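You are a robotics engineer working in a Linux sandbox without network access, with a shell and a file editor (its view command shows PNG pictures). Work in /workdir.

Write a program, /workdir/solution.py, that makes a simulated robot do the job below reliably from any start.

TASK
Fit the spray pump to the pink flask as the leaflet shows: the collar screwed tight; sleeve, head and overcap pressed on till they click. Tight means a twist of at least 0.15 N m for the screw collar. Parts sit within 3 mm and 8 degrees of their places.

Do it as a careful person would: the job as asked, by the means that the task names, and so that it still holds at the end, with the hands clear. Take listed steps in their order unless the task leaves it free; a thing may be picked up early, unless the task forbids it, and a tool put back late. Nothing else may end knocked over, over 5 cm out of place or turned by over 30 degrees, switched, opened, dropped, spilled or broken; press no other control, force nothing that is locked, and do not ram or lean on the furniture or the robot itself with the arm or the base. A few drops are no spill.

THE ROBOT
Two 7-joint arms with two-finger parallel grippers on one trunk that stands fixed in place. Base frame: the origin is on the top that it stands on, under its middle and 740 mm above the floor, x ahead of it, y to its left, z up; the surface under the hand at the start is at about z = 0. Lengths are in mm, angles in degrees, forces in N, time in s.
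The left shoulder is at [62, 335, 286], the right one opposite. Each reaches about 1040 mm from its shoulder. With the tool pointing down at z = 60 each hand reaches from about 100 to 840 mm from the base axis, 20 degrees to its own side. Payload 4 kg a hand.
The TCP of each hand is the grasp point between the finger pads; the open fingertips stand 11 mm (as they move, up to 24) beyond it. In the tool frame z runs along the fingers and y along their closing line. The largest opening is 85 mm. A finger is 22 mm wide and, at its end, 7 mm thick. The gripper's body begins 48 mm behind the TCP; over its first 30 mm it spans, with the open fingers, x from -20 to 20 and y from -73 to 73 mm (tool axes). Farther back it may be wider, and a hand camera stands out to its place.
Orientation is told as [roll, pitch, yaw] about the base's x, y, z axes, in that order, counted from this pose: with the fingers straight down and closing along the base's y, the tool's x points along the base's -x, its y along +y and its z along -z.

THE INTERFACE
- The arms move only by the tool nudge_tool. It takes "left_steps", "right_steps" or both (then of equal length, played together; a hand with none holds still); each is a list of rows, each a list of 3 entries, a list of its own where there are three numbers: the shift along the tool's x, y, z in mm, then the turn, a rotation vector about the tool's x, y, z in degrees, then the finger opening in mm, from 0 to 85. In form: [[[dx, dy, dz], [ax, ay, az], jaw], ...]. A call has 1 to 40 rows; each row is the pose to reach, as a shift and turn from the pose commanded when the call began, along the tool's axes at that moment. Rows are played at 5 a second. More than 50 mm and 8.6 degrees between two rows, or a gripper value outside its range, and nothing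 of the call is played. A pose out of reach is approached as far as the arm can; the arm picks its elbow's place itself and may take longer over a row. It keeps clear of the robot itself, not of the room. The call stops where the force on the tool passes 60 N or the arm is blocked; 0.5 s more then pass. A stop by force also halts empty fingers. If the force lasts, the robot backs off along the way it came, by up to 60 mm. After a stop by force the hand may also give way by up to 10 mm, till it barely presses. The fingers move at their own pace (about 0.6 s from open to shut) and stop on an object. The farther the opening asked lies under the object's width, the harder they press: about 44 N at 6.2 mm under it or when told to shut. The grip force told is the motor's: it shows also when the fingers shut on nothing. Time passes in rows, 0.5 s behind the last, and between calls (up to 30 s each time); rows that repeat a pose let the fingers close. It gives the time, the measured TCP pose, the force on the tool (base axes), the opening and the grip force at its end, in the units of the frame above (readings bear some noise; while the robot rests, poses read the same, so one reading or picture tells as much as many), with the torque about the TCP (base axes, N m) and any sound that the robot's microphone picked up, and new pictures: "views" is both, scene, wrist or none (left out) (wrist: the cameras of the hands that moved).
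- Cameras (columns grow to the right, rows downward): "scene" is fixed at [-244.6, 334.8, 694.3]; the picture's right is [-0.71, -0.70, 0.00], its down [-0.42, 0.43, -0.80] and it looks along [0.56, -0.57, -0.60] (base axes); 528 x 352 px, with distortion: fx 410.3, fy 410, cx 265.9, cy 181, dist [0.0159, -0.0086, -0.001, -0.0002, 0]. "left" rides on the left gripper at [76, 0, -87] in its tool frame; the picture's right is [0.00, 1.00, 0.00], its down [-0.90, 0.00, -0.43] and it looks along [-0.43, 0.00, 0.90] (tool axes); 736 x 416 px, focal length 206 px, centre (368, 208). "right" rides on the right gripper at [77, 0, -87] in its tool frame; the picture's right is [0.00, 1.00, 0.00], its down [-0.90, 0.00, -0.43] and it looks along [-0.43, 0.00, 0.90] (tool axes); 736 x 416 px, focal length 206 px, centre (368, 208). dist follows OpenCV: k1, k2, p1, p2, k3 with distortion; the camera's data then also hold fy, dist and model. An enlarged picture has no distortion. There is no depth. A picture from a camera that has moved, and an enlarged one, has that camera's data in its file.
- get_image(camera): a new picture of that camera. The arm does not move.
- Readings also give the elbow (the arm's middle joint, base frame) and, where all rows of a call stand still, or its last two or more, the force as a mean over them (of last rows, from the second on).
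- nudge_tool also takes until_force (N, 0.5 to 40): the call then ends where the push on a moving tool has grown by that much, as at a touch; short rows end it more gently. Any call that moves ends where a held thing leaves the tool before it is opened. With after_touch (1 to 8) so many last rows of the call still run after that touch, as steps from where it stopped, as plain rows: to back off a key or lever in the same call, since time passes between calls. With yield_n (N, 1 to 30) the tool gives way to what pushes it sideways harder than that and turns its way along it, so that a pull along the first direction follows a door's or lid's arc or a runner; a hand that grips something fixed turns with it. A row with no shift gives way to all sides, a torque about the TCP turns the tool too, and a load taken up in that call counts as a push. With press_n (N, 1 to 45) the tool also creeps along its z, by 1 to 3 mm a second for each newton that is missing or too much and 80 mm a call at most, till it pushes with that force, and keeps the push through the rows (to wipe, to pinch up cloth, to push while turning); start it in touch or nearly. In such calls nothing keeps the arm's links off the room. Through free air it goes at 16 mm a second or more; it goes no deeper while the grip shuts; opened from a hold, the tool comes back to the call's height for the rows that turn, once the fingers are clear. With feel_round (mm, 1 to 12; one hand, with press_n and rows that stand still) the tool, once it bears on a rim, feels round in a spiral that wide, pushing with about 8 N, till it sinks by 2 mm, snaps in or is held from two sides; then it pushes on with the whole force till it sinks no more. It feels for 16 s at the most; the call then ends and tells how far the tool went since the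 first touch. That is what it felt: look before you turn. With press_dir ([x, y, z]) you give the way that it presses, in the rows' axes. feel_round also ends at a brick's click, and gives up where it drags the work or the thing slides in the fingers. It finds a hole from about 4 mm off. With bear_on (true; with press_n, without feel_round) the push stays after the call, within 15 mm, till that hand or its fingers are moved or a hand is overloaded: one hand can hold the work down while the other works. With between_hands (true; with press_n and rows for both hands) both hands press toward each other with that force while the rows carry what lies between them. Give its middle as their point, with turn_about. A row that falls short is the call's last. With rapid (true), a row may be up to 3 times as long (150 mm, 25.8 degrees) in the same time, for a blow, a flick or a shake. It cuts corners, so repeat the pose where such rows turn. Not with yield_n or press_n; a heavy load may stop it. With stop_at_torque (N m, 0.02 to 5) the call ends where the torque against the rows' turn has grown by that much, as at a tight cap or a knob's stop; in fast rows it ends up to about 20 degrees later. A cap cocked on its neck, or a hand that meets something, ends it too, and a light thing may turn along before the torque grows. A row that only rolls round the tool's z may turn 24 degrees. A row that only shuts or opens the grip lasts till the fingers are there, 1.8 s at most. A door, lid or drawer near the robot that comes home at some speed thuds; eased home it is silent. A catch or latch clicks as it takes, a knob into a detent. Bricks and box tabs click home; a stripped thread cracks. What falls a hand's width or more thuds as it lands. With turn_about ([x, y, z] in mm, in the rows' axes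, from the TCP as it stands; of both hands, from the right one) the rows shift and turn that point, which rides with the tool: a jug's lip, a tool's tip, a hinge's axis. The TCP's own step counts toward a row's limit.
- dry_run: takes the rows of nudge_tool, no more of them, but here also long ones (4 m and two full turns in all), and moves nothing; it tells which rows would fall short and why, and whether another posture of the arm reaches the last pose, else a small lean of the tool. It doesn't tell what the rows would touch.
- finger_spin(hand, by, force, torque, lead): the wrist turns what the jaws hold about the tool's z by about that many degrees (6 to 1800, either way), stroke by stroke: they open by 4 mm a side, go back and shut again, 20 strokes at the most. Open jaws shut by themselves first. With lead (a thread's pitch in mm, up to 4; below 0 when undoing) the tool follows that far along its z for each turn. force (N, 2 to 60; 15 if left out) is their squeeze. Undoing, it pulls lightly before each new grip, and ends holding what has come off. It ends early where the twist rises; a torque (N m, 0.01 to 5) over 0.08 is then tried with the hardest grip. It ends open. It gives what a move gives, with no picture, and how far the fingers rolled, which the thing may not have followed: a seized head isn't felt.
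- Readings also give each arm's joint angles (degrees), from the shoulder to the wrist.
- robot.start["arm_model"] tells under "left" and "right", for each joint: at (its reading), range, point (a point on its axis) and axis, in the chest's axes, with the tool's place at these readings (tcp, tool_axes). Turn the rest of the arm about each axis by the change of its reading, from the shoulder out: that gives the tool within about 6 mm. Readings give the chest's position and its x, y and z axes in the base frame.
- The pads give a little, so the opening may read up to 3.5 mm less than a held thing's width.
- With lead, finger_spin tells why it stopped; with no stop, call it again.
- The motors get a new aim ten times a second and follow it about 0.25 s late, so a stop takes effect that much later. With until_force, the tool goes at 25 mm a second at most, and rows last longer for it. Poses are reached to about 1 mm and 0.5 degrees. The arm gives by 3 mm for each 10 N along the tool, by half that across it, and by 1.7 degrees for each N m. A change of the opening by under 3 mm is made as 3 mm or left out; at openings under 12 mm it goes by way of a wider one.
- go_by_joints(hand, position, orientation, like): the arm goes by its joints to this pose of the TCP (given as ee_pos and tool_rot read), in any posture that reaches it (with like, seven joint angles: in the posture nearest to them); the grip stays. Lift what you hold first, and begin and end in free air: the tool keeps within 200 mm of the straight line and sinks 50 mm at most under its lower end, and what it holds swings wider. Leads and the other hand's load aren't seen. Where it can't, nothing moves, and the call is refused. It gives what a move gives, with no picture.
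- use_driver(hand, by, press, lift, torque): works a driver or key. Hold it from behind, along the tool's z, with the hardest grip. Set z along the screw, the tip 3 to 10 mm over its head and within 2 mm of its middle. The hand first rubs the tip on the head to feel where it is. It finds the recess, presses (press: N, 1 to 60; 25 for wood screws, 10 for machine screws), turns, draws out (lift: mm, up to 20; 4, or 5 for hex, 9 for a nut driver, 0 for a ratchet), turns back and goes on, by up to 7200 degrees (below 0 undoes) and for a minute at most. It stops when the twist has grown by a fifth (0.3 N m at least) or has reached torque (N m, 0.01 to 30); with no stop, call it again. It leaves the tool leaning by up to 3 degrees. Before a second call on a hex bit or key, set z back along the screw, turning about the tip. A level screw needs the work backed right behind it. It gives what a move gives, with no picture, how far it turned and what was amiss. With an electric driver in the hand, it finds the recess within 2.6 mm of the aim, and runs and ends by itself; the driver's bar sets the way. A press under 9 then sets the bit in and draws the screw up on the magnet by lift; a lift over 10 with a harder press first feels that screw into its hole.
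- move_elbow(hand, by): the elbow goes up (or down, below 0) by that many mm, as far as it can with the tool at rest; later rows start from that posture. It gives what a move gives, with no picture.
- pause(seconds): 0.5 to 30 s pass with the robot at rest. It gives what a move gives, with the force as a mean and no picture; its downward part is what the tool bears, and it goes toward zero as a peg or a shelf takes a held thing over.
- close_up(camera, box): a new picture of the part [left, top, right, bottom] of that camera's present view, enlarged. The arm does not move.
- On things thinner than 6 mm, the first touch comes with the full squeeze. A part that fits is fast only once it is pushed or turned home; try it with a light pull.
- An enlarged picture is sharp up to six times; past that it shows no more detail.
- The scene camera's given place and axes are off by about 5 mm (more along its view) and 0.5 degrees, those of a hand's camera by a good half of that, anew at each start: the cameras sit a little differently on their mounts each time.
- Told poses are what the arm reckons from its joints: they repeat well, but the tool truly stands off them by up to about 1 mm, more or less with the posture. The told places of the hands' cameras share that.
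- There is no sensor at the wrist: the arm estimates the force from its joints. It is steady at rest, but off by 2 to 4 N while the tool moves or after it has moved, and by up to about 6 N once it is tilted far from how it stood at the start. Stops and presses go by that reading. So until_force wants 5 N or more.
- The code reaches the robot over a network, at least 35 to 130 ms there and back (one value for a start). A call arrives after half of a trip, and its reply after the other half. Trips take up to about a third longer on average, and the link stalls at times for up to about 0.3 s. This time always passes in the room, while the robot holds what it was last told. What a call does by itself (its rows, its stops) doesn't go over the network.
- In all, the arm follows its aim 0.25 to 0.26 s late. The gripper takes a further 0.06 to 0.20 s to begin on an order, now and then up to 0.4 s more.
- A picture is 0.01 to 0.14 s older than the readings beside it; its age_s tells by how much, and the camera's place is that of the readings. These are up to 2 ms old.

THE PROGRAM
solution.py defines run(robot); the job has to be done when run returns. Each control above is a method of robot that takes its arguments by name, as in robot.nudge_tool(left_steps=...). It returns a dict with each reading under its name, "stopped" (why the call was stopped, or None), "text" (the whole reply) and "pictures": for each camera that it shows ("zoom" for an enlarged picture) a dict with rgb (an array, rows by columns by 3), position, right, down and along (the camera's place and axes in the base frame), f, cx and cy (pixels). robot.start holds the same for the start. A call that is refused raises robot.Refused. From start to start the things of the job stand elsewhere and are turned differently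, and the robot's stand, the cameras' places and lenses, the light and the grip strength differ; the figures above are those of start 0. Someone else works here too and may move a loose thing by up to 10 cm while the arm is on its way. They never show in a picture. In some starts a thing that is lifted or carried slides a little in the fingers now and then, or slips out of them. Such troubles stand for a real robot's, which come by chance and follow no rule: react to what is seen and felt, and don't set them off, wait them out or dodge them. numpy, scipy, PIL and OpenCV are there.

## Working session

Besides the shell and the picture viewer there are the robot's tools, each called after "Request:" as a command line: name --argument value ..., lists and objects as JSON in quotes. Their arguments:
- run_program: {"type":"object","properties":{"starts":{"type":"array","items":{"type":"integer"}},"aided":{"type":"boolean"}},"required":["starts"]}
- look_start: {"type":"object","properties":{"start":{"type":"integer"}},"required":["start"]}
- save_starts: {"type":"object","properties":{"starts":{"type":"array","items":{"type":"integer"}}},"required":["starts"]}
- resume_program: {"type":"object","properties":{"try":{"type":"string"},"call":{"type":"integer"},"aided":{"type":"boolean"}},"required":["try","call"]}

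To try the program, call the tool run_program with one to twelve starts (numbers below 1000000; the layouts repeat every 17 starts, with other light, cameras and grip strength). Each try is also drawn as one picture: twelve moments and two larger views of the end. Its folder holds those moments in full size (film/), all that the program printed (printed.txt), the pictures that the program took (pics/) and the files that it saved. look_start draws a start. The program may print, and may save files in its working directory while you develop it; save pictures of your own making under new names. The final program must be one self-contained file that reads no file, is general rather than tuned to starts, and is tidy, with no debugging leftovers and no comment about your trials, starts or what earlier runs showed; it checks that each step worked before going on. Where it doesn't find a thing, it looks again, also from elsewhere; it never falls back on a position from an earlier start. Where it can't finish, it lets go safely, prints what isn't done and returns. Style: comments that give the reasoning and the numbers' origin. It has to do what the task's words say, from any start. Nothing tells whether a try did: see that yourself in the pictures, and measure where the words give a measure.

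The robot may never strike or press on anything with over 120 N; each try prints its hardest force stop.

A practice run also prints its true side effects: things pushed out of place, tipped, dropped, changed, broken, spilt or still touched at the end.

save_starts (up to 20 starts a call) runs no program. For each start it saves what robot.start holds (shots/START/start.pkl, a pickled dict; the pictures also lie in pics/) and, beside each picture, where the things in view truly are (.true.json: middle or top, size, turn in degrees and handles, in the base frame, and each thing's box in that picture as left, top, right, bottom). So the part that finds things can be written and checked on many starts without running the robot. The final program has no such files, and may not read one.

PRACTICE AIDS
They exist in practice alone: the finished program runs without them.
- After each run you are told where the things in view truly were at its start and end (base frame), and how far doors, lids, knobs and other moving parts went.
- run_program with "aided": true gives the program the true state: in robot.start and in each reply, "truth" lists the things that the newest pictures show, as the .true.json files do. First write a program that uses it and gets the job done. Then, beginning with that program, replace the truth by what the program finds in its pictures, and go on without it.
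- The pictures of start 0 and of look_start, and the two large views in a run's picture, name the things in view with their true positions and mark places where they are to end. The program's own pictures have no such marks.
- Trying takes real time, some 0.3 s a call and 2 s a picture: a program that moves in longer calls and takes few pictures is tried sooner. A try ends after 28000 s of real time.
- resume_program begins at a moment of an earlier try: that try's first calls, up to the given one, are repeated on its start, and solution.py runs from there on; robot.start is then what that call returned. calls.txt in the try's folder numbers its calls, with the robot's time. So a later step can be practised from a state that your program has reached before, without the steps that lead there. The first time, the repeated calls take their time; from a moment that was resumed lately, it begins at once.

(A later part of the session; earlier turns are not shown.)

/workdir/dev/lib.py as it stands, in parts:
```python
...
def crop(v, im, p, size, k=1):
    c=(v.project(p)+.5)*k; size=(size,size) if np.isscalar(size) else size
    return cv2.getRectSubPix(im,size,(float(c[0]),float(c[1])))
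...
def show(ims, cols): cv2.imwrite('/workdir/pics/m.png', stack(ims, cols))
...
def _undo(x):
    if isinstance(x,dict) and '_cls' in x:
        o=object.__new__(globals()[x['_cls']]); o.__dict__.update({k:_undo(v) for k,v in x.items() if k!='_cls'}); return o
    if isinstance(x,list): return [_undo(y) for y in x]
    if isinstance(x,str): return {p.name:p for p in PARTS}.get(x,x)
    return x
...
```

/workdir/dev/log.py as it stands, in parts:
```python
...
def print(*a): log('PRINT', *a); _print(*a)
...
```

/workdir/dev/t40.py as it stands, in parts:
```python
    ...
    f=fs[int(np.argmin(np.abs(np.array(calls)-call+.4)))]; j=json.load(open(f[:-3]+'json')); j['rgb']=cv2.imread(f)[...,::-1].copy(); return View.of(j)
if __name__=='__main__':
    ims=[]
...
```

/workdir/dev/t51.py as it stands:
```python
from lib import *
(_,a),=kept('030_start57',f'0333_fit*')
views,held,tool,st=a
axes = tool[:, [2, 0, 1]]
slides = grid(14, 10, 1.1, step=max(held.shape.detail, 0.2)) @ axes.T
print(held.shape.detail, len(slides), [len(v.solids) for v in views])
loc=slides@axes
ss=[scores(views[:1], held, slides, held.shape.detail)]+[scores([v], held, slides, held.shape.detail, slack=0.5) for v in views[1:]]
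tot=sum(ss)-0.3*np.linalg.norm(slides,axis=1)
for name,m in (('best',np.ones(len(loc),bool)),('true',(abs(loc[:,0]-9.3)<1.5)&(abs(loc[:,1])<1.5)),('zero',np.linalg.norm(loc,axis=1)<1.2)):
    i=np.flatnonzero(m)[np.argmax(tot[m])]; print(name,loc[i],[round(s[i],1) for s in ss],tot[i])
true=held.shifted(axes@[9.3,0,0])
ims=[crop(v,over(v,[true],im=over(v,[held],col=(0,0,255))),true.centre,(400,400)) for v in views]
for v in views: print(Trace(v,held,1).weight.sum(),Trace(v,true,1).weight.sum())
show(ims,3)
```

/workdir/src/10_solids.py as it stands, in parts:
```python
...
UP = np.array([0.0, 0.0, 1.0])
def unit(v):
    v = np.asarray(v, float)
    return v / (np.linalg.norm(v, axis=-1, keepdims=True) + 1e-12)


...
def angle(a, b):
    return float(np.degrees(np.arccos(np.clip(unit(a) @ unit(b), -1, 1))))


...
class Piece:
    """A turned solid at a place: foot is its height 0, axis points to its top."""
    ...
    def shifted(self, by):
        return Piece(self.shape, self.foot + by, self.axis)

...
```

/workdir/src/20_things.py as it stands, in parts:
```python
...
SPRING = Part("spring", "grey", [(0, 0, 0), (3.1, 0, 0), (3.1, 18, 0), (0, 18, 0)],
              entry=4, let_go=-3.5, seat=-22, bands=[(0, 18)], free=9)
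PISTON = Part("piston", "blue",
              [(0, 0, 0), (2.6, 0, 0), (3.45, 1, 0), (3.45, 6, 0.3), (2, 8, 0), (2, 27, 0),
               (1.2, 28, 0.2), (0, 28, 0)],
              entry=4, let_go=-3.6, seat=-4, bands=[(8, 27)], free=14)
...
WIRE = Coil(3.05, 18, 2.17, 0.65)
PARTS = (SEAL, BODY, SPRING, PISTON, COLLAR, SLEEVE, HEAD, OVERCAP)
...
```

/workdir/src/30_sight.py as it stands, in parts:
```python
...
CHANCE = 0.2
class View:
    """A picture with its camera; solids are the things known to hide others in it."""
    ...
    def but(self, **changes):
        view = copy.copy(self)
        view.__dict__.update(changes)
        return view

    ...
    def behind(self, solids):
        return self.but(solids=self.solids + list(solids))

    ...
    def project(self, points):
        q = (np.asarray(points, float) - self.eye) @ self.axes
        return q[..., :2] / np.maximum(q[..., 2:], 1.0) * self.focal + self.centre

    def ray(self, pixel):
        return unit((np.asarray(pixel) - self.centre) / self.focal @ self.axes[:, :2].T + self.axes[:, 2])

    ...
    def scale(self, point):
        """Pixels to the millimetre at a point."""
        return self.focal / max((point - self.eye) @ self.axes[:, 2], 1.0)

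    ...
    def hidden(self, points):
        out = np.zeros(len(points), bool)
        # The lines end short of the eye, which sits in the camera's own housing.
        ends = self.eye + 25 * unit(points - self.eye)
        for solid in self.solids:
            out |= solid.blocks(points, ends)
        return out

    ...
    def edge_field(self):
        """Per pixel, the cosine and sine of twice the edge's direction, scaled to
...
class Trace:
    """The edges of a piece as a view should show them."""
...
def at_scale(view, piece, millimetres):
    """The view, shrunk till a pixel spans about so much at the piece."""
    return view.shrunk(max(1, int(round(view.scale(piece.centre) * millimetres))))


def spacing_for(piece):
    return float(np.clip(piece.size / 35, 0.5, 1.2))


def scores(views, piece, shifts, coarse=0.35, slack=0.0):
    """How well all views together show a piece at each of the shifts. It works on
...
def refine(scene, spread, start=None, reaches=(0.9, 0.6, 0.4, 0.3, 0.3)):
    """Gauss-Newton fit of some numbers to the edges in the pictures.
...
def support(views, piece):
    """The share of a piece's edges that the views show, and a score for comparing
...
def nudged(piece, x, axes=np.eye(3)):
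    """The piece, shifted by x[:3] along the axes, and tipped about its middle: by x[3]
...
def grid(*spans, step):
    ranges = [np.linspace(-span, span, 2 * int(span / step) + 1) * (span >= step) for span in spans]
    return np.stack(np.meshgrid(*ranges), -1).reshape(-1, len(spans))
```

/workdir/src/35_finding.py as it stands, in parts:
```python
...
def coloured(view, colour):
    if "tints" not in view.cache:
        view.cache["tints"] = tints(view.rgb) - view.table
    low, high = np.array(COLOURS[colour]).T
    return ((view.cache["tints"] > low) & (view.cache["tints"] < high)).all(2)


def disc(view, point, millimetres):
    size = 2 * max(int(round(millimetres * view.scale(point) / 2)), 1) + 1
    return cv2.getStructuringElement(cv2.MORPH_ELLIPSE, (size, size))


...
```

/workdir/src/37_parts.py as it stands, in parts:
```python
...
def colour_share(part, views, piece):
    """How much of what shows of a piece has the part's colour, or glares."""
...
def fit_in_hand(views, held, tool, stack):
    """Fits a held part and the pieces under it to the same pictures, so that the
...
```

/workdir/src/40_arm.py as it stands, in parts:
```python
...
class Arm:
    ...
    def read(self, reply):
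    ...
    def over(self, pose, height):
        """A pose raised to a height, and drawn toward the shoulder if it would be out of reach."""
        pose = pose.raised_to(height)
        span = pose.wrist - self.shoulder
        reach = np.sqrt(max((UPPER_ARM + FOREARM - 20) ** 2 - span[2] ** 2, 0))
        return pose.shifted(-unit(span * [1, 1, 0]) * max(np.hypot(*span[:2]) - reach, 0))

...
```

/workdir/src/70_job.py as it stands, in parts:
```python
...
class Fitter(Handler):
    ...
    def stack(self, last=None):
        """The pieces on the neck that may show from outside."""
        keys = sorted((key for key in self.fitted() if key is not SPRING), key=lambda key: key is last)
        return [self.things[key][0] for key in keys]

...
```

```bash
cd /workdir/dev && cat >> t51.py <<'E'
import time
for d in ([9.3,0,0],[5,0,0],[12,2,0]):
    t0=time.time()
    piece,share,off=fit_in_hand(views,held.shifted(axes@d),tool,st)
    print(d,(piece.foot-held.foot)@axes,share,[np.round(support([v],piece),2) for v in views],colour_share(PISTON,views,piece),time.time()-t0)
bad,share,off=fit_in_hand(views,held,tool,st)
print([np.round(support([v],bad),2) for v in views],colour_share(PISTON,views,bad))
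ims=[crop(v,over(v,[piece]),true.centre,(400,400)) for v in views]+[crop(v,cv2.cvtColor(coloured(v,'blue').astype('u1')*255,8),true.centre,(400,400)) for v in views]
show(ims,3)
E
python3 t51.py; sed -n 1,36p ../src/35_finding.py; tail -4 ../src/37_parts.py | head -0; sed -n 118,120p ../src/37_parts.py; sed -n 195,274p ../src/10_solids.py
```

```text
0.35 32319 [17, 15, 15]
best [-7.7  -3.21 -1.1 ] [np.float64(-1.9), np.float64(10.6), np.float64(0.5)] 6.7002275852139785
true [ 8.05 -0.36  0.73] [np.float64(-3.8), np.float64(5.5), np.float64(0.3)] -0.3861454125870347
zero [-0.35  0.71 -0.73] [np.float64(-3.9), np.float64(0.2), np.float64(-0.8)] -4.819751752784836
13.573712135742802 24.123533473188186
50.542743499467946 60.01361324575903
16.430559521010927 36.45341773358671
[9.3, 0, 0] [ 9.59 -1.27 -0.71] 0.4930345387302519 [array([ 0.24, -2.04]), array([  0.03, -15.88]), array([ 0.08, -8.52])] 0.4554987914818625 0.7277827262878418
[5, 0, 0] [-6.88  4.1  -0.1 ] 0.5149518332623174 [array([0.48, 4.45]), array([ 0.06, -9.46]), array([-0.02, -0.72])] 0.18217898787354395 0.6426668167114258
[12, 2, 0] [ 9.59 -1.25 -0.7 ] 0.49433862319976646 [array([ 0.24, -1.93]), array([  0.03, -15.88]), array([ 0.08, -8.34])] 0.4565268387763069 0.649163007736206
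[array([ 0.15, -1.66]), array([0.3 , 1.51]), array([ 0. , -1.2])] 0.08011761804421742


# ---------------------------------------------------------------------------
# Telling things by colour and shape
# ---------------------------------------------------------------------------

# Ranges of log(red / green), log(blue / green) and log(brightness), each less
# that of the teal table. That takes out the light and the camera's colour cast.
COLOURS = {
    "table": ((-0.3, 0.16), (-0.12, 0.12), (-3, 3)),
    "wood": ((0.47, 0.8), (-0.5, -0.2), (-3, 3)),
    "pink": ((0.58, 1.2), (0.02, 0.4), (-3, 3)),
    "crimson": ((0.75, 3), (0.08, 2), (-3, 3)),
    "red": ((0.85, 2), (-0.4, -0.04), (-3, 3)),
    "gold": ((-0.2, 1.1), (-3, -0.52), (-3, 3)),
    "blue": ((-0.5, 0.3), (0.2, 1), (-3, 3)),
    "white": ((0.2, 0.5), (-0.15, 0.13), (0.1, 3)),
    "black": ((0.2, 0.5), (-0.1, 0.13), (-3, 0.1)),
    "grey": ((0.16, 0.5), (-0.12, 0.13), (-3, 3)),
}
# The colourless ones, ranked by how easily they are mistaken.
PALE = {"black": 1, "white": 2, "grey": 3}


def tints(rgb):
    logs = np.log(cv2.GaussianBlur(rgb.astype(np.float32), (0, 0), 0.8) + 6)
    return np.dstack([logs[..., 0] - logs[..., 1], logs[..., 2] - logs[..., 1], logs.max(2)])


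def table_tint(rgb):
    """The table's tint in a picture, or None if it shows too little of it."""
    tint = tints(rgb)
    teal = (tint[..., 0] < -0.18) & (np.abs(tint[..., 1]) < 0.2)
    return np.median(tint[teal], axis=0) if teal.mean() > 0.1 else None


        shares += list(values[inside & ~view.behind([piece]).hidden(points)])
    return np.mean(shares) if shares else 0.0

    def rings(self, count=12):
        """Points round each corner of the profile."""
        a = np.arange(count) * 2 * np.pi / count
        ring = np.column_stack([np.cos(a), np.sin(a), 0 * a]) @ frame_about(self.axis).T
        return np.concatenate([self.at(h) + r * ring for r, h in self.shape.start if r > 0])

    def distance(self, points):
        """Distance to its outside, taken as a stack of cylinders."""
        h = (points - self.foot) @ self.axis
        r = np.sqrt(np.maximum(((points - self.foot) ** 2).sum(-1) - h * h, 0))
        best = np.full(h.shape, np.inf)
        shape = self.shape
        for (r0, h0), (r1, h1) in zip(shape.start[shape.outer], shape.end[shape.outer]):
            dr, dh = r - max(r0, r1), np.maximum(h0 - h, h - h1)
            outside = np.hypot(np.maximum(dr, 0), np.maximum(dh, 0))
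            best = np.minimum(best, outside + np.minimum(np.maximum(dr, dh), 0))
        return best

    def blocks(self, points, ends):
        """Which of the lines from the points to the ends meet its surface."""
        axes = frame_about(self.axis)
        o, d = (points - self.foot) @ axes, (ends - points) @ axes + 1e-12
        oo, od, dd = [(u[:, :2] * v[:, :2]).sum(1)[:, None] for u, v in ((o, o), (o, d), (d, d))]
        oz, dz = o[:, 2:], d[:, 2:]
        (r0, h0), (r1, h1) = self.shape.start.T, self.shape.end.T
        flat = h0 == h1
        t = (h0[flat] - oz) / dz
        r = np.sqrt(np.maximum(oo + 2 * t * od + t * t * dd, 0))
        hit = ((t > 0) & (t < 1) & ((r - r0[flat]) * (r - r1[flat]) < 0)).any(1)
        # On a cone the radius is linear in the height, which makes a quadratic in t.
        r0, h0, r1, h1 = (v[~flat & (r0 + r1 > 0)] for v in (r0, h0, r1, h1))
        slope = (r1 - r0) / (h1 - h0)
        k0, k1 = r0 + slope * (oz - h0), slope * dz
        a, b, c = dd - k1 * k1 + 1e-12, od - k0 * k1, oo - k0 * k0
        real = b * b > a * c
        root = np.sqrt(np.where(real, b * b - a * c, 0))
        for t in ((-b - root) / a, (-b + root) / a):
            h = oz + t * dz
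            hit |= (real & (t > 0) & (t < 1) & ((h - h0) * (h - h1) < 0)).any(1)
        return hit

    def edges(self, eye, spacing):
        """As for a box: the rings at the profile's corners, and the side lines."""
        shape, axes = self.shape, frame_about(self.axis)
        e = (eye - self.foot) @ axes
        if isinstance(shape, Coil):
            rows = shape.edges(e, spacing)
            return self.foot + rows[:, :3] @ axes.T, rows[:, 3:6] @ axes.T, rows[:, 6:9] @ axes.T, rows[:, 9]
        toward, reach = np.arctan2(e[1], e[0]), np.hypot(e[0], e[1]) + 1e-9
        rows = []
        corner_normal = unit(shape.normal + np.roll(shape.normal, 1, axis=0))
        for (r, h), (nr, nh), weight in zip(shape.start, corner_normal, shape.weight):
            if r > 0:
                n = max(10, int(2 * np.pi * r / spacing))
                a = toward + (np.arange(n) + 0.5) * 2 * np.pi / n
                c, s, one = np.cos(a), np.sin(a), np.ones(n)
                rows.append(np.column_stack([r * c, r * s, h * one, -s, c, 0 * one,
                                             nr * c, nr * s, nh * one, weight * one]))
        for i in np.flatnonzero(shape.outer):
            (r0, h0), (r1, h1), (nr, nh) = shape.start[i], shape.end[i], shape.normal[i]
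            # A cone's side lines are where its surface lies edge-on to the eye.
            cos = (r0 - nh / nr * (e[2] - h0)) / reach
            n = int(np.hypot(r1 - r0, h1 - h0) / spacing)
            if abs(cos) < 1 and n:
                k, one = (np.arange(n) + 0.5) / n, np.ones(n)
                r, h = r0 + k * (r1 - r0), h0 + k * (h1 - h0)
                for a in (toward - np.arccos(cos), toward + np.arccos(cos)):
                    c, s = np.cos(a) * one, np.sin(a) * one
                    rows.append(np.column_stack([r * c, r * s, h, -nh * c, -nh * s, nr * one,
                                                 nr * c, nr * s, nh * one, 0.7 * one]))
        rows = np.concatenate(rows)
        points, tangents, outward = (rows[:, i:i + 3] @ axes.T for i in (0, 3, 6))
        points += self.foot
        lifted = points + 0.05 * outward
        keep = ~self.blocks(lifted, eye)
        lifted = lifted[keep]
        outline = ~self.blocks(lifted, 2 * lifted - eye)
        weight = np.where(outline, 1.0, rows[keep, 9])
        used = weight > 0
        return points[keep][used], tangents[keep][used], outward[keep][used], weight[used]
```

View /workdir/pics/m.png

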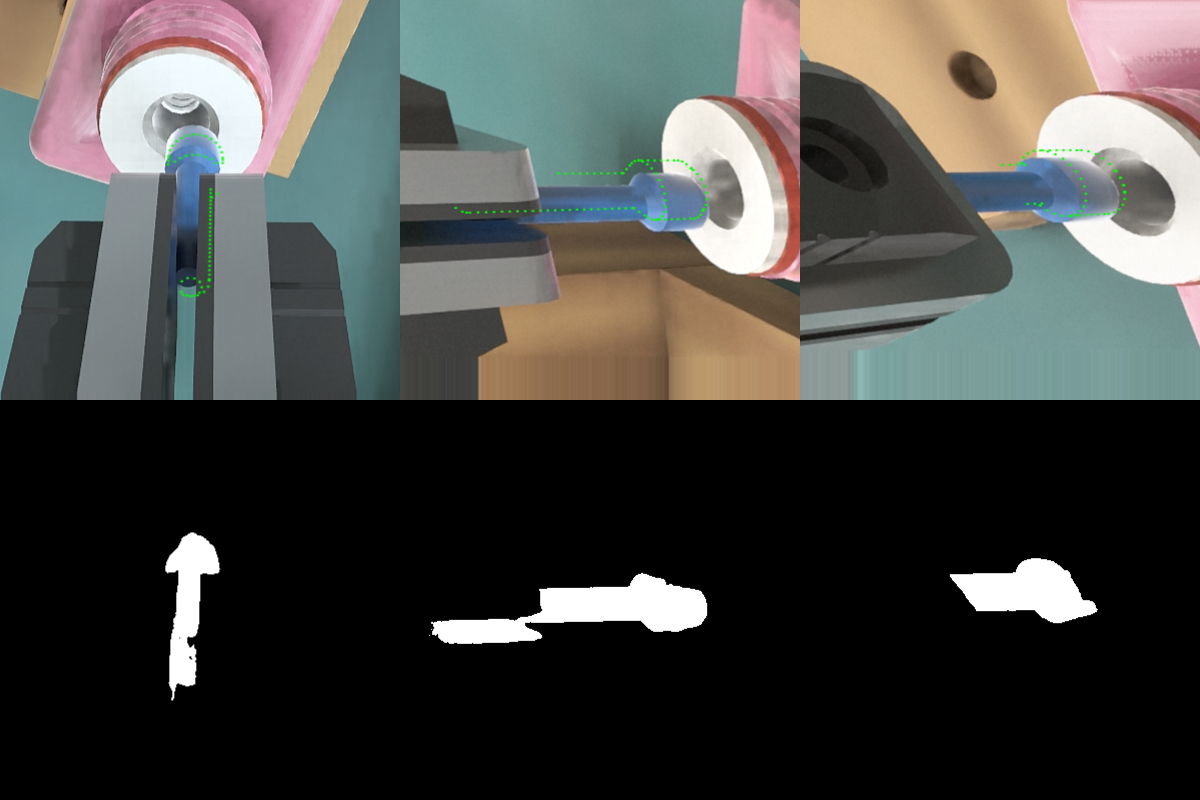

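```bash
cd /workdir/dev && cat > t52.py <<'E'
"""perturbed priors for fit_in_hand: python3 t52.py variant parts count"""
from lib import *
from multiprocessing import Pool
def part_of(held):
    return SPRING if abs(held.shape.radius-3.1)<.3 and held.shape.high<20 else min(PARTS,key=lambda p:abs(p.shape.high-held.shape.high)+abs(p.shape.radius-held.shape.radius))
def load(f):
    views,held,tool,st=_undo(pickle.load(open(f,'rb')))[-4:]
    part=part_of(held); held.shape=WIRE if part is SPRING else part.shape
    return part,views,held,tool,st
from lib import _undo
OLD=fit_in_hand
if os.path.exists('fitnew.py'): exec(open('fitnew.py').read())
def call(variant,part,views,held,tool,st):
    return OLD(views,held,tool,st) if variant=='old' else globals()[variant](part,views,held,tool,st)
def ref(f):
    part,views,held,tool,st=load(f); p,s,o=OLD(views,held,tool,st); return f,(part.name,p.foot,p.axis,s,o)
def one(a):
    variant,f,R=a
    part,views,held,tool,st=load(f); rng=np.random.default_rng(int(f.split('/k/')[1][:4])); out=[]
    true=Piece(held.shape,R[1],R[2])
    for k in range(3):
        down=tool.T@-UP; down[1]=0; down=unit(down) if np.linalg.norm(down)>.3 else np.array([0,0,1.])
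        d=[0*down, down*rng.uniform(5,11), rng.uniform(-7,7,3)*[1,0,1]][k]
        prior=held if k==0 else nudged(held,np.array([-d[2],-d[0],0,rng.uniform(-8,8)*(k==2),0]),tool[:,[2,0,1]])
        t0=time.time(); p,s,o=call(variant,part,views,prior,tool,st)
        out.append((np.linalg.norm((p.foot-o-true.foot+R[4])[:2]),abs(p.foot[2]-true.foot[2]),angle(p.axis,true.axis),s,time.time()-t0))
    return f,part.name,out
if __name__=='__main__':
    fs=sorted(f for r in ('027','028','029','030') for f in glob.glob(f'/workdir/runs/{r}_*/k/*fit_in_hand*.pkl'))
    refs=pickle.load(open('refs.pkl','rb')) if os.path.exists('refs.pkl') else {}
    with Pool(2) as P:
        refs.update(P.map(ref,[f for f in fs if f not in refs])); pickle.dump(refs,open('refs.pkl','wb'))
        variant,names,n=sys.argv[1],sys.argv[2].split(','),int(sys.argv[3]); jobs=[]
        for name in names:
            g=[f for f in fs if name in refs[f][0] and refs[f][3]>(.25 if name=='spring' else .4) and '030_start57/k/03' not in f]
            jobs+=[(variant,f,refs[f]) for f in g[::max(1,len(g)//n)][:n]]
        res=P.map(one,jobs)
    for name in names:
        r=[(f,o) for f,nm,o in res if name in nm]; a=np.array([o for f,o in r]); bad=(a[...,0]>.8)|(a[...,1]>2.5)
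        print(f'{name:8s} n{len(r)} bad {bad.sum(0)} med xy {np.median(a[...,0]):.2f} share {np.median(a[...,3]):.2f} t{a[...,4].mean():.1f}', ' '.join(f"{r[i][0][14:-16].replace('_start','s').replace('/k/',':')}/{k}({a[i,k,0]:.1f},{a[i,k,1]:.0f},{a[i,k,3]:.2f})" for i,k in np.argwhere(bad)[:7]))
E
export OMP_NUM_THREADS=1 OPENBLAS_NUM_THREADS=1; time python3 t52.py old seal,body,spring,piston,collar,sleeve,head,overcap 16
```

```text
seal     n16 bad [0 1 0] med xy 0.03 share 0.65 t0.5 027s16:0120/1(1.2,1,0.57)
body     n16 bad [0 5 3] med xy 0.05 share 0.67 t0.7 027s10:0299/2(0.2,3,0.41) 027s8:0191/1(0.1,4,0.54) 028s37:0284/1(5.9,1,0.38) 028s37:0284/2(1.1,1,0.27) 028s39:0197/2(0.2,4,0.47) 028s48:0192/1(0.3,6,0.45) 029s36:0214/1(0.3,4,0.27)
spring   n16 bad [ 0 12  3] med xy 0.19 share 0.31 t2.0 027s10:0382/1(2.6,6,0.29) 027s10:0382/2(2.7,1,0.31) 027s12:0292/1(1.4,1,0.32) 027s16:0259/1(1.1,3,0.24) 027s6:0371/1(0.7,3,0.33) 028s35:0251/1(2.7,4,0.32) 028s37:0445/1(1.1,4,0.29)
piston   n16 bad [0 9 5] med xy 0.18 share 0.56 t0.7 027s13:0340/1(1.3,13,0.57) 027s13:0340/2(4.8,8,0.49) 027s13:0442/1(7.7,10,0.38) 027s13:0553/1(1.8,1,0.59) 027s13:0553/2(1.5,1,0.60) 027s13:0618/1(10.3,10,0.34) 027s13:0718/1(6.4,4,0.33)
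collar   n16 bad [0 2 0] med xy 0.01 share 0.71 t0.8 027s4:0386/1(1.6,0,0.42) 029s45:0353/1(1.1,3,0.22)
sleeve   n16 bad [0 4 0] med xy 0.00 share 0.75 t0.8 028s40:0446/1(1.9,1,0.38) 028s49:0419/1(1.1,1,0.66) 029s36:0446/1(0.9,1,0.42) 029s52:0528/1(1.4,1,0.17)
head     n16 bad [0 3 0] med xy 0.01 share 0.62 t0.8 027s7:0749/1(1.2,0,0.41) 028s40:0522/1(1.7,2,0.39) 028s49:0500/1(1.4,1,0.48)
overcap  n16 bad [0 8 3] med xy 0.02 share 0.72 t1.2 027s12:0704/1(1.6,1,0.38) 028s35:0681/1(0.9,3,0.27) 028s37:0798/1(4.0,1,0.32) 028s39:0614/2(0.9,2,0.30) 028s41:0753/1(0.8,3,0.28) 028s48:0633/1(2.4,0,0.47) 028s48:0633/2(1.1,0,0.44)
real	6m30.770s
user	12m4.052s
sys	0m3.678s
```

```bash
cd /workdir/dev && cat > fitnew.py <<'E'
from scipy.signal import correlate
P_=dict(col=0.7, far=40, pen=0.3, second=1)
P_.update(eval(os.environ.get('P','{}')))
def bare_tables(view, part, piece, reach, col):
    """score table for shifts"""
    h, w = view.rgb.shape[:2]
    if 'open' not in view.cache:
        far = view.eye + (np.linalg.norm(piece.centre - view.eye) + P_['far']) * view.ray(np.indices((w, h)).T.reshape(-1, 2))
        view.cache['far'] = far
        view.cache['open'] = ~view.hidden(far).reshape(h, w)
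    op = view.cache['open']
    trace = Trace(view.but(solids=[]), piece, 1.3 * spacing_for(piece))
    field = np.pad(np.dstack([view.edge_field(), np.full((h, w), -CHANCE, np.float32)]) * op[..., None], ((reach, reach), (reach, reach), (0, 0)))
    table = np.zeros((2 * reach + 1, 2 * reach + 1), np.float32)
    factors = (np.column_stack([trace.doubled, np.ones(len(trace.weight))]) * trace.weight[:, None]).astype(np.float32)
    for (u, v), factor in zip(np.rint(trace.pixels).astype(int), factors):
        table += field[v:v + 2 * reach + 1, u:u + 2 * reach + 1] @ factor
    table = cv2.GaussianBlur(table, (0, 0), 0.7)
    if col and part is not SPRING:
        sil = np.zeros((h, w), np.float32)
        rings = view.project(piece.rings(12)).reshape(-1, 12, 2)
        for a, b in zip(rings, rings[1:]):
            cv2.fillConvexPoly(sil, cv2.convexHull(np.rint(np.vstack([a, b]) * 16).astype(np.int32)), 1, shift=4)
        ev = np.pad(np.where(coloured(view, part.colour), 1, -1).astype(np.float32) * op, reach)
        table += col / piece.shape.radius / view.scale(piece.centre) ** 2 * cv2.matchTemplate(ev, sil, cv2.TM_CCORR)
    return table
def bare_scores(view, part, piece, shifts, slack, col):
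    view = at_scale(view, piece, piece.shape.detail)
    moves = view.project(piece.centre + shifts) - view.project(piece.centre)
    reach = int(np.abs(moves).max()) + 2
    table = bare_tables(view, part, piece, reach, col)
    if slack: table = cv2.dilate(table, disc(view, piece.centre, 2 * slack))
    return map_coordinates(table, (moves + reach).T[::-1], order=1)

def new(part, views, held, tool, stack):
    def showing(view, piece, pieces):
        return view.behind(other for other in pieces if other is not piece)
    views=[v.but(cache={}) for v in views]
    offsets = []
    for view in views:
        shifts = grid(4, 4, 0, step=0.25) @ view.axes.T
        total = sum(scores([showing(view, piece, stack + [held])], piece, shifts) for piece in stack)
        offsets.append(shifts[np.argmax(total - 1.5 * (shifts ** 2).sum(1))])
    views = [view.but(eye=view.eye + offsets[0] - offset) for view, offset in zip(views, offsets)]
    axes = tool[:, [2, 0, 1]]
    slides = grid(14, 10, 1.1, step=max(held.shape.detail, 0.2)) @ axes.T
    tried = []
    for tip in (0, 2, 4, 7, 10, 14, 18, 24, 30, 37, 45):
        for sign in {1, -1 if tip else 1}:
            piece = nudged(held, np.array([0, 0, 0, sign * tip, 0]), axes)
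            total = sum(bare_scores(view, part, piece, slides, 0.5 * (i > 0), P_['col']) for i, view in enumerate(views)) - P_['pen'] * np.linalg.norm(slides, axis=1)
            tried.append((total.max() - 0.15 * tip - 3 * (tip > 0), piece.shifted(slides[np.argmax(total)])))
    held = max(tried, key=lambda entry: entry[0])[1]
    if P_['second']:
        slides = grid(2, 2, 1.1, step=max(held.shape.detail, 0.2)) @ axes.T
        total = (scores(views[:1], held, slides, held.shape.detail) - 0.3 * np.linalg.norm(slides, axis=1) + scores(views[1:], held, slides, held.shape.detail, slack=0.5))
        held = held.shifted(slides[np.argmax(total)])
    def scene(x):
        piece = nudged(held, x, axes)
        under = [other.shifted(offsets[0] + x[5:8] + [*x[8:10], 0] * np.array(other is stack[-1]))
                 for other in stack]
        pairs = []
        for view, shift in zip(views, x[10:].reshape(-1, 3)):
            view = view.but(eye=view.eye + shift)
            pairs += [(showing(view, each, [piece] + under), each) for each in [piece] + under]
        return pairs
    spread = [2, 2, 0.5, 1.5, 0.5] + [1, 1, 0.7] + [0.2, 0.2] + [0.2] * 3 + [1] * 3 * (len(views) - 1)
    x = refine(scene, spread, reaches=np.minimum([1.2, 0.9, 0.6, 0.4, 0.3, 0.3], 3.5 * held.shape.detail))
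    pairs = scene(x)[::len(stack) + 1]
    piece = pairs[0][1]
    global LAST; LAST=scene(x)
    return piece, support([view for view, _ in pairs], piece)[0], offsets[0] + x[5:8] + [*x[8:10], 0]
E
export OMP_NUM_THREADS=1 OPENBLAS_NUM_THREADS=1; time P="dict(col=0,second=0)" python3 t52.py new spring,piston,head,overcap 16;  P="dict(second=0)" python3 t52.py new piston,head,overcap 16
```

```text
spring   n16 bad [ 1 15  3] med xy 0.27 share 0.31 t3.7 027s10:0382/1(2.6,6,0.29) 027s12:0292/1(1.5,1,0.28) 027s16:0259/1(6.5,23,0.15) 027s3:0268/1(8.9,7,0.30) 027s6:0371/1(0.9,5,0.29) 027s8:0415/1(0.2,9,0.23) 028s35:0251/1(4.2,6,0.33)
piston   n16 bad [1 4 3] med xy 0.24 share 0.57 t0.8 027s13:0340/1(1.5,13,0.56) 027s13:0553/0(1.5,1,0.62) 027s13:0553/1(1.7,1,0.60) 027s13:0553/2(1.4,1,0.61) 028s34:0351/1(10.3,19,0.47) 028s34:0351/2(0.8,1,0.57) 028s38:0304/1(1.5,0,0.50)
head     n16 bad [0 5 0] med xy 0.03 share 0.62 t1.0 027s16:0666/1(1.0,0,0.44) 028s34:0559/1(11.8,23,0.30) 028s40:0522/1(10.2,15,0.41) 028s49:0500/1(9.8,15,0.37) 029s37:0544/1(12.1,13,0.23)
overcap  n16 bad [0 7 1] med xy 0.02 share 0.71 t1.7 027s10:0802/1(1.9,3,0.23) 027s12:0704/1(2.0,1,0.33) 028s35:0681/1(0.9,3,0.27) 028s35:0681/2(1.4,1,0.42) 028s37:0798/1(3.3,2,0.33) 028s41:0753/1(1.5,2,0.34) 029s44:0709/1(1.3,2,0.32)
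piston   n16 bad [0 6 3] med xy 0.36 share 0.56 t1.0 027s13:0340/1(0.8,2,0.35) 027s13:0340/2(0.9,0,0.53) 027s13:0442/1(1.1,2,0.33) 027s13:0553/1(0.8,0,0.52) 027s13:0718/1(1.1,2,0.36) 028s34:0351/1(0.9,0,0.47) 028s34:0351/2(0.8,1,0.57)
head     n16 bad [ 2 14  7] med xy 0.19 share 0.50 t1.2 027s10:0710/1(6.2,27,0.00) 027s12:0606/1(10.3,15,0.38) 027s12:0606/2(7.8,8,0.30) 027s16:0666/1(10.2,21,0.31) 027s4:0629/1(12.2,8,0.29) 027s7:0749/0(6.0,9,0.13) 027s7:0749/1(5.2,9,0.24)
overcap  n16 bad [0 7 2] med xy 0.02 share 0.71 t2.1 027s10:0802/1(1.9,3,0.23) 027s12:0704/1(1.1,1,0.35) 028s35:0681/1(0.9,3,0.27) 028s35:0681/2(1.4,1,0.42) 028s37:0798/1(3.3,2,0.33) 028s39:0614/2(1.0,1,0.38) 028s41:0753/1(1.5,2,0.34)
real	2m53.058s
user	5m40.169s
sys	0m2.916s
```

```bash
cd /workdir/dev && cat > t53.py <<'E'
from t52 import *
import t52
refs=pickle.load(open('refs.pkl','rb')); ims=[]
for c in sys.argv[1:]:
    r,rest=c.split(':'); call_,k=rest.split('/'); k=int(k)
    f=glob.glob(f"/workdir/runs/{r.replace('s','_start')}/k/{call_}_fit*")[0]; R=refs[f]
    part,views,held,tool,st=load(f); rng=np.random.default_rng(int(call_)); true=Piece(held.shape,R[1],R[2])
    for j in range(k+1):
        down=tool.T@-UP; down[1]=0; down=unit(down) if np.linalg.norm(down)>.3 else np.array([0,0,1.])
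        d=[0*down, down*rng.uniform(5,11), rng.uniform(-7,7,3)*[1,0,1]][j]
        prior=held if j==0 else nudged(held,np.array([-d[2],-d[0],0,rng.uniform(-8,8)*(j==2),0]),tool[:,[2,0,1]])
    p,s,o=t52.new(part,views,prior,tool,st)
    print(c,part.name,'d',d,'err tool',(p.foot-true.foot)@tool,'off',o,R[4],'share',round(s,2),round(R[3],2),'tip',round(angle(p.axis,true.axis),1))
    n=len(st)+1
    for i in range(len(views)):
        prs=t52.LAST[i*n:(i+1)*n]; v=prs[0][0]; im=bgr(v)
        for j,(vv,pp) in enumerate(prs): im=over(vv,[pp],im=im,col=(0,255,0) if j==0 else (0,255,255))
        z=v.scale(true.centre); sz=int(z*(2*true.shape.radius+34))
        ims.append(cv2.resize(crop(v,im,true.foot,(sz,sz)),(300,300),interpolation=cv2.INTER_AREA))
    ims+=[ims[-1]*0]*(3-len(views))
show(ims,3 if len(ims)<10 else 6)
E
P="dict(col=0,second=0)" python3 t53.py 027s10:0382/1 027s3:0268/1 028s40:0522/1 028s37:0798/1 027s13:0340/1 028s34:0351/1
```

```text
027s10:0382/1 spring d [-0.03  0.    8.12] err tool [ 2.65  0.13 -5.57] off [-1.18 -0.1   0.05] [-1.2  -0.12  0.07] share 0.29 0.35 tip 0.3
027s3:0268/1 spring d [-10.23   0.    -0.73] err tool [ 7.33  0.37 -8.38] off [-0.19  0.19  0.33] [-0.17  0.14  0.36] share 0.3 0.35 tip 0.4
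028s40:0522/1 head d [-0.    0.   10.93] err tool [-10.17  -0.92 -14.86] off [ 0.19  0.61 -0.17] [ 0.29  0.63 -0.17] share 0.41 0.55 tip 0.1
028s37:0798/1 overcap d [0.03 0.   7.21] err tool [-3.27  0.53 -1.91] off [-0.18  0.18 -0.53] [-0.16  0.16 -0.85] share 0.33 0.74 tip 5.2
027s13:0340/1 piston d [ 0.02  0.   10.82] err tool [ -1.48   0.3  -13.05] off [-0.02  0.2  -0.22] [ 0.03  0.18 -0.17] share 0.56 0.61 tip 0.3
028s34:0351/1 piston d [0.03 0.   8.47] err tool [ 10.16   0.8  -18.76] off [ 0.25 -0.63  0.05] [ 0.31 -0.61  0.09] share 0.47 0.48 tip 0.1
```

View /workdir/pics/m.png

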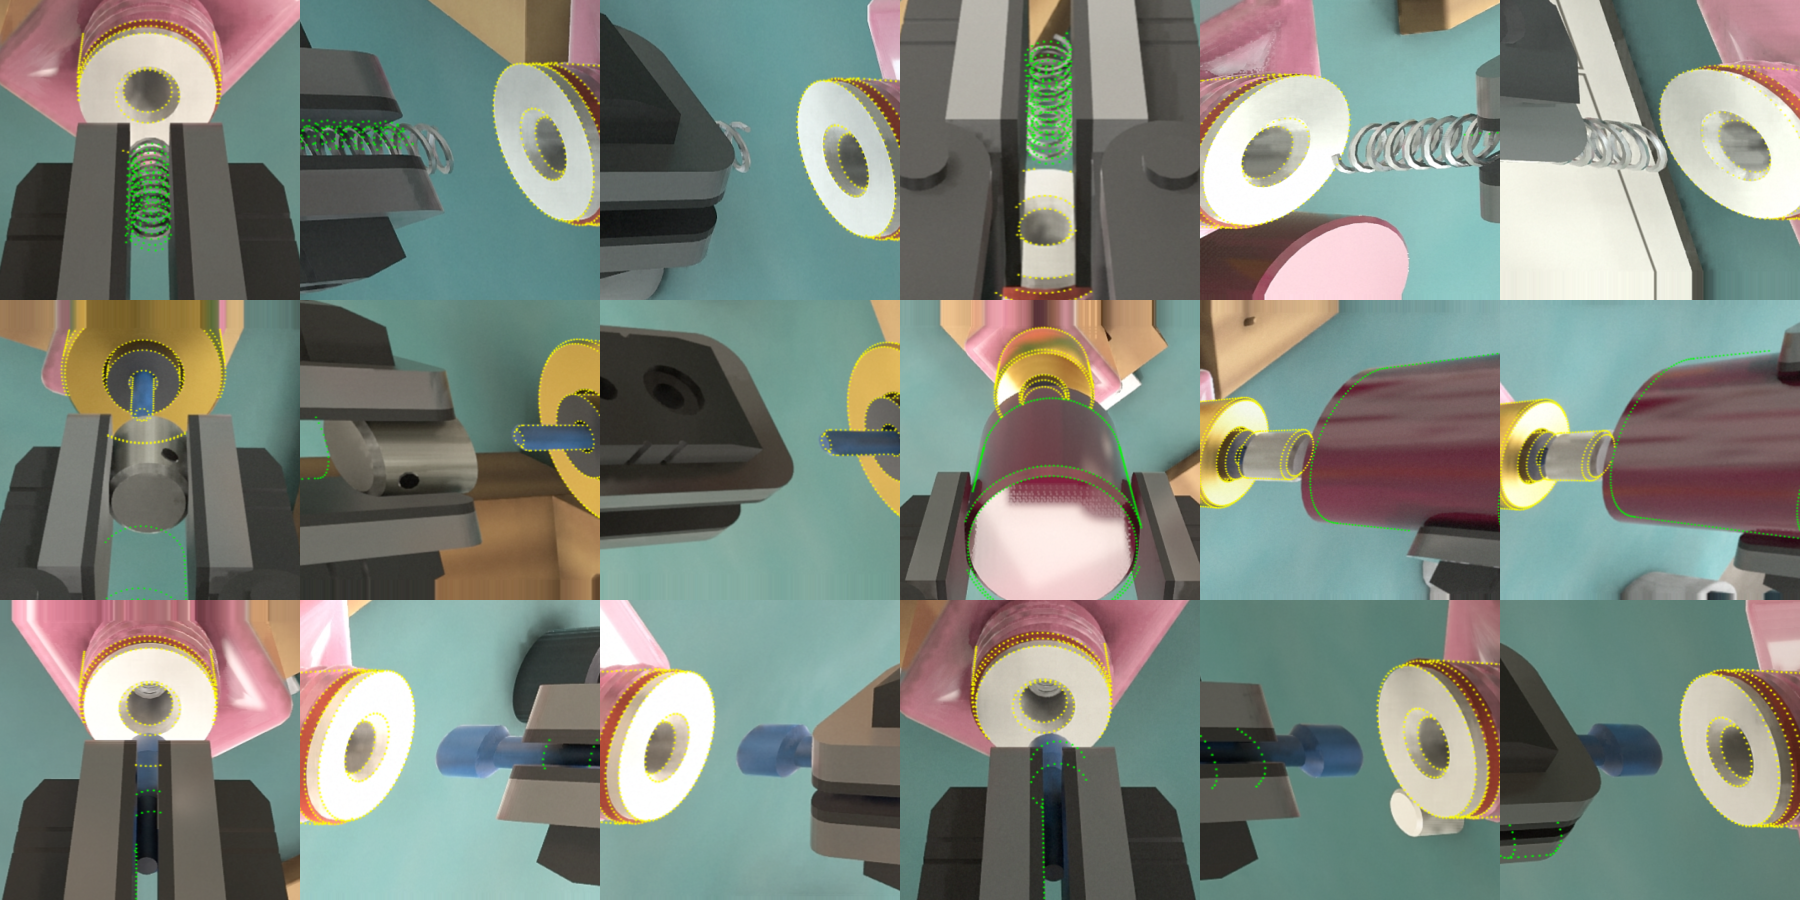

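```bash
cd /workdir/dev && cat > t54.py <<'E'
from t52 import *
import t52
refs=pickle.load(open('refs.pkl','rb'))
for c,back,wrong in (('028s34:0351',8.5,[10.16,.8,-18.76]),('027s13:0340',10.8,[-1.48,.3,-13]),('028s40:0522',10.9,[-10.2,-.9,-14.9]),('027s10:0382',8.1,[2.65,.1,-5.6]),('028s37:0798',7.2,[-3.3,.5,-1.9])):
    r,call_=c.split(':'); f=glob.glob(f"/workdir/runs/{r.replace('s','_start')}/k/{call_}_fit*")[0]; R=refs[f]
    part,views,held,tool,st=load(f); true=Piece(held.shape,R[1],R[2])
    offsets = []
    for view in views:
        shifts = grid(4, 4, 0, step=0.25) @ view.axes.T
        total = sum(scores([view.behind(o for o in st+[held] if o is not piece)], piece, shifts) for piece in st)
        offsets.append(shifts[np.argmax(total - 1.5 * (shifts ** 2).sum(1))])
    views = [view.but(eye=view.eye + offsets[0] - offset) for view, offset in zip(views, offsets)]
    g=grid(1,1,1,step=.2); print(c,part.name,[round(v.scale(true.centre),1) for v in views])
    for name,base,sh in (('true',true,0*UP),('true from prior',true.shifted(-back*tool[:,2]),back*tool[:,2]),('wrong',true.shifted(tool@wrong),0*UP)):
        for fn,F in (('old',lambda v,i: scores([v],base,g+sh,base.shape.detail,.5*(i>0))),('bare',lambda v,i: t52.bare_scores(v,part,base,g+sh,.5*(i>0),0))):
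            s=np.array([F(v,i) for i,v in enumerate(views)]); print(f'   {name:16s}{fn:5s}', s[:,np.argmax(s.sum(0))].round(1), s.max(1).round(1))
E
python3 t54.py; sed -n 106,158p ../src/10_solids.py
```

```text
028s34:0351 piston [np.float64(8.9), np.float64(8.4), np.float64(8.4)]
   true            old   [4.  6.9 8.5] [5.8 7.  8.5]
   true            bare  [4.9 7.6 8.5] [4.9 7.7 8.5]
   true from prior old   [4.4 8.2 1.7] [6.2 8.5 3.1]
   true from prior bare  [3.1 4.2 3.5] [3.4 5.7 3.8]
   wrong           old   [3.5 5.8 9.6] [3.5 5.9 9.8]
   wrong           bare  [3.2 9.5 3. ] [3.2 9.8 3.1]
027s13:0340 piston [np.float64(9.2), np.float64(8.7), np.float64(8.7)]
   true            old   [1.3 9.5 7.5] [2.9 9.5 7.5]
   true            bare  [1.3 9.5 7.6] [2.2 9.5 7.6]
   true from prior old   [1.5 5.6 0. ] [1.5 5.7 0. ]
   true from prior bare  [1.3 6.2 3.2] [1.3 6.3 3.2]
   wrong           old   [4.6 5.4 0. ] [5.1 5.4 0. ]
   wrong           bare  [4.8 5.1 0. ] [5.3 5.1 0. ]
028s40:0522 head [np.float64(9.3), np.float64(8.9), np.float64(8.9)]
   true            old   [12.7  2.4  0. ] [12.7  3.3  0. ]
   true            bare  [10.8  2.2  0. ] [10.8  3.   0. ]
   true from prior old   [ 2.8 -4.   0. ] [ 2.8 -2.8  0. ]
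   true from prior bare  [ 0.5 -2.8 -0. ] [ 0.5 -1.8  0. ]
   wrong           old   [1.9 3.4 5.5] [2.1 3.7 5.7]
   wrong           bare  [0.4 3.7 0. ] [0.8 3.7 0.1]
027s10:0382 spring [np.float64(9.5), np.float64(8.9), np.float64(9.0)]
   true            old   [5.7 2.5 0.7] [5.7 2.5 0.8]
   true            bare  [6.5 2.4 0.7] [6.5 2.4 0.7]
   true from prior old   [ 0.6 -2.2  0. ] [ 0.6 -2.2  0. ]
   true from prior bare  [ 1.  -2.   0.6] [ 1.4 -2.   0.6]
   wrong           old   [ 0.7 -1.5  0. ] [ 2.2 -1.5  0. ]
   wrong           bare  [ 1.7 -0.6  0. ] [ 2.7 -0.6  0. ]
028s37:0798 overcap [np.float64(5.5), np.float64(6.2), np.float64(6.1)]
   true            old   [64.5 49.8 60.9] [66.  49.8 60.9]
   true            bare  [57.9 46.2 51.2] [59.2 46.2 51.3]
   true from prior old   [-5.2  4.5 13.5] [-4.6  6.  19.8]
   true from prior bare  [-5.6  2.9 13.4] [-5.6  5.6 15. ]
   wrong           old   [-7.7  0.8  9.7] [-6.8  4.7 11.5]
   wrong           bare  [-9.8  5.   9.4] [-9.2  7.9 12.7]
class Shape:
    """A turned solid.

    The profile is a closed line of (radius, height, weight) that runs up the
    outside and down the inside. The weight tells how plainly the ring at that
    corner shows where it is no outline.
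    """

    # How wide (mm) pixels may be for its edges to show apart.
    detail = 0.35

    def __init__(self, profile):
        profile = np.array(profile, float)
        self.start, self.weight = profile[:, :2], profile[:, 2]
        self.end = np.roll(self.start, -1, axis=0)
        along = unit(self.end - self.start)
        self.normal = np.column_stack([along[:, 1], -along[:, 0]])
        self.radius = self.start[:, 0].max()
        self.low, self.high = self.start[:, 1].min(), self.start[:, 1].max()
        self.squat = 2.5 * self.radius > self.high - self.low
        self.outer = (self.normal[:, 0] > 0.3) & (self.start[:, 0] + self.end[:, 0] > 0)
        # The area of its side view, and that area's middle height.
        (r0, h0), (r1, h1) = self.start[self.outer].T, self.end[self.outer].T
        strips = (r0 + r1) * (h1 - h0)
        self.area, self.middle = strips.sum(), strips @ (h0 + h1) / 2 / strips.sum()

    def radius_at(self, height):
        return self.start[self.outer & (self.start[:, 1] <= height), 0][-1]


class Coil(Shape):
    """A spring. Its turn about its axis isn't kept, since sliding it by up to half
    a pitch does as much."""

    detail = 0.14

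    def __init__(self, radius, height, pitch, wire):
        super().__init__([(0, 0, 0), (radius, 0, 0), (radius, height, 0), (0, height, 0)])
        self.pitch, self.wire = pitch, wire

    def edges(self, eye, spacing):
        """Both sides of the wire, as rows of point, tangent, outward direction and weight."""
        r, rise = self.radius - self.wire / 2, self.pitch / (2 * np.pi)
        h = np.arange(self.wire / 2, self.high - self.wire / 2, abs(rise) * spacing / r)
        c, s = np.cos(h / rise), np.sin(h / rise)
        points, tangents = np.column_stack([r * c, r * s, h]), unit(np.column_stack([-r * s, r * c, rise + 0 * h]))
        across = unit(np.cross(tangents, eye - points))
        # The far turns show only through the gaps of the near ones.
        weight = np.where(c * eye[0] + s * eye[1] > 0, 0.5, 0.25)
        return np.concatenate([np.column_stack([points + side * self.wire / 2 * across, tangents, side * across, weight])
                               for side in (1, -1)])
```

```bash
cd /workdir/dev && cat > fitnew.py <<'E'
P_=dict(pen=0.3, dil=1.0, tile=5, tips=(7,14,24,37), slack=.5, up=0.0)
P_.update(eval(os.environ.get('P','{}')))
_ef=View.edge_field
def edge_field(self):
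    if "edges" not in self.cache:
        _ef(self)
        if getattr(self,'veil',None):
            solids, point = self.veil
            h, w = self.rgb.shape[:2]
            far = self.eye + (np.linalg.norm(point - self.eye) + 40) * self.ray(np.indices((w, h)).T.reshape(-1, 2))
            veiled = self.but(solids=solids).hidden(far).reshape(h, w).astype(np.uint8)
            veiled = cv2.dilate(veiled, disc(self, point, 2*P_['dil']))[..., None] if P_['dil'] else veiled[..., None]
            self.cache["edges"] = np.dstack([self.cache["edges"] * (1 - veiled), np.float32(CHANCE) * veiled])
    return self.cache["edges"]
View.edge_field=edge_field
def shift_scores(self, reach):
    field = np.pad(self.view.edge_field(), ((reach, reach), (reach, reach), (0, 0)))
    scores = np.zeros((2 * reach + 1, 2 * reach + 1), np.float32)
    factors = (np.column_stack([self.doubled, np.ones(len(self.weight))])[:, :field.shape[2]] * self.weight[:, None]).astype(np.float32)
    for (u, v), factor in zip(np.rint(self.pixels).astype(int), factors):
        scores += field[v:v + 2 * reach + 1, u:u + 2 * reach + 1] @ factor
    return cv2.GaussianBlur(scores, (0, 0), 0.7)
Trace.shift_scores=shift_scores

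def slid(views, held, axes):
    views = [view.but(solids=[], veil=(view.solids, held.centre), cache={}) for view in views]
    detail = held.shape.detail
    slides = grid(P_['tile']/2, P_['tile']/2, 1.1, step=max(detail, 0.2)) @ axes.T
    def tried(start, x):
        piece = nudged(start, np.array(x), axes)
        tip = angle(piece.axis, held.axis)
        d = piece.centre + slides - held.centre
        total = (scores(views[:1], piece, slides, detail) + scores(views[1:], piece, slides, detail, slack=P_['slack'])
                 - P_['pen'] * np.linalg.norm(d, axis=1) - P_['up']*np.maximum(d[:,2]-1.5,0))
        return total.max() - 0.15 * tip - 3 * (tip > 1), piece.shifted(slides[np.argmax(total)])
    def best(options): return max(options, key=lambda entry: entry[0])[1]
    tips=[0]+[s*t for t in P_['tips'] for s in (1,-1)]
    piece = best(tried(held, [*tile, 0, tip, 0]) for tile in grid(15, 10, step=P_['tile']) for tip in tips)
    return best(tried(piece, [0, 0, 0, tip, 0]) for tip in (0, 2, -2, 4, -4, 7, -7))

def new(part, views, held, tool, stack):
    def showing(view, piece, pieces):
        return view.behind(other for other in pieces if other is not piece)
    views=[v.but(cache={}) for v in views]
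    offsets = []
    for view in views:
        shifts = grid(4, 4, 0, step=0.25) @ view.axes.T
        total = sum(scores([showing(view, piece, stack + [held])], piece, shifts) for piece in stack)
        offsets.append(shifts[np.argmax(total - 1.5 * (shifts ** 2).sum(1))])
    views = [view.but(eye=view.eye + offsets[0] - offset) for view, offset in zip(views, offsets)]
    axes = tool[:, [2, 0, 1]]
    held = slid(views, held, axes)
    def scene(x):
        piece = nudged(held, x, axes)
        under = [other.shifted(offsets[0] + x[5:8] + [*x[8:10], 0] * np.array(other is stack[-1]))
                 for other in stack]
        pairs = []
        for view, shift in zip(views, x[10:].reshape(-1, 3)):
            view = view.but(eye=view.eye + shift)
            pairs += [(showing(view, each, [piece] + under), each) for each in [piece] + under]
        return pairs
    spread = [2, 2, 0.5, 1.5, 0.5] + [1, 1, 0.7] + [0.2, 0.2] + [0.2] * 3 + [1] * 3 * (len(views) - 1)
    x = refine(scene, spread, reaches=np.minimum([1.2, 0.9, 0.6, 0.4, 0.3, 0.3], 3.5 * held.shape.detail))
    pairs = scene(x)[::len(stack) + 1]
    piece = pairs[0][1]
    global LAST; LAST=scene(x)
    return piece, support([view for view, _ in pairs], piece)[0], offsets[0] + x[5:8] + [*x[8:10], 0]
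E
export OMP_NUM_THREADS=1 OPENBLAS_NUM_THREADS=1; time P="dict(tips=(8,))" python3 t52.py new spring,piston,head,overcap 16
```

```text
spring   n16 bad [0 3 2] med xy 0.13 share 0.34 t2.9 028s39:0259/1(1.2,3,0.29) 028s39:0259/2(1.6,3,0.29) 028s48:0249/1(0.8,1,0.31) 029s44:0267/2(3.1,1,0.28) 029s46:0259/1(0.5,3,0.26)
piston   n16 bad [2 2 3] med xy 0.19 share 0.60 t1.2 027s13:0442/0(0.9,0,0.62) 027s13:0442/1(0.9,0,0.62) 027s13:0442/2(1.0,1,0.53) 027s13:0553/1(1.0,1,0.67) 027s13:0553/2(0.8,1,0.64) 027s13:0618/0(1.0,0,0.56) 028s34:0351/2(0.8,1,0.57)
head     n16 bad [0 0 0] med xy 0.02 share 0.62 t1.6 
overcap  n16 bad [0 0 0] med xy 0.00 share 0.73 t3.0 
real	3m29.881s
user	6m21.052s
sys	0m6.995s
```

```bash
cd /workdir/dev && P="dict(tips=(8,))" python3 t53.py 027s13:0442/0 027s13:0618/0 028s34:0351/2 027s13:0553/1 028s39:0259/1 029s44:0267/2
```

```text
027s13:0442/0 piston d [-0.  0.  0.] err tool [ 0.77  0.38 -0.48] off [ 0.13  0.4  -0.42] [ 0.13  0.4  -0.42] share 0.62 0.6 tip 0.6
027s13:0618/0 piston d [-0.  0.  0.] err tool [ 0.94  0.4  -0.43] off [-0.41 -0.36  0.37] [-0.43 -0.34  0.41] share 0.56 0.62 tip 3.3
028s34:0351/2 piston d [ 6.95 -0.   -5.05] err tool [-0.62  0.7   0.57] off [ 0.22 -0.6  -0.01] [ 0.31 -0.61  0.09] share 0.57 0.48 tip 3.7
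027s13:0553/1 piston d [0.   0.   5.98] err tool [ 0.87  0.57 -0.65] off [-0.16  0.46 -0.28] [-0.18  0.47 -0.31] share 0.67 0.58 tip 0.6
028s39:0259/1 spring d [0.02 0.   6.86] err tool [ 1.15 -0.29 -2.73] off [ 0.62 -0.47 -0.29] [ 0.62 -0.46 -0.29] share 0.29 0.31 tip 0.2
029s44:0267/2 spring d [-5.58 -0.    1.17] err tool [ 3.06  0.34 -1.44] off [ 1.26  1.02 -0.08] [ 1.26  1.02 -0.05] share 0.28 0.3 tip 2.8
```

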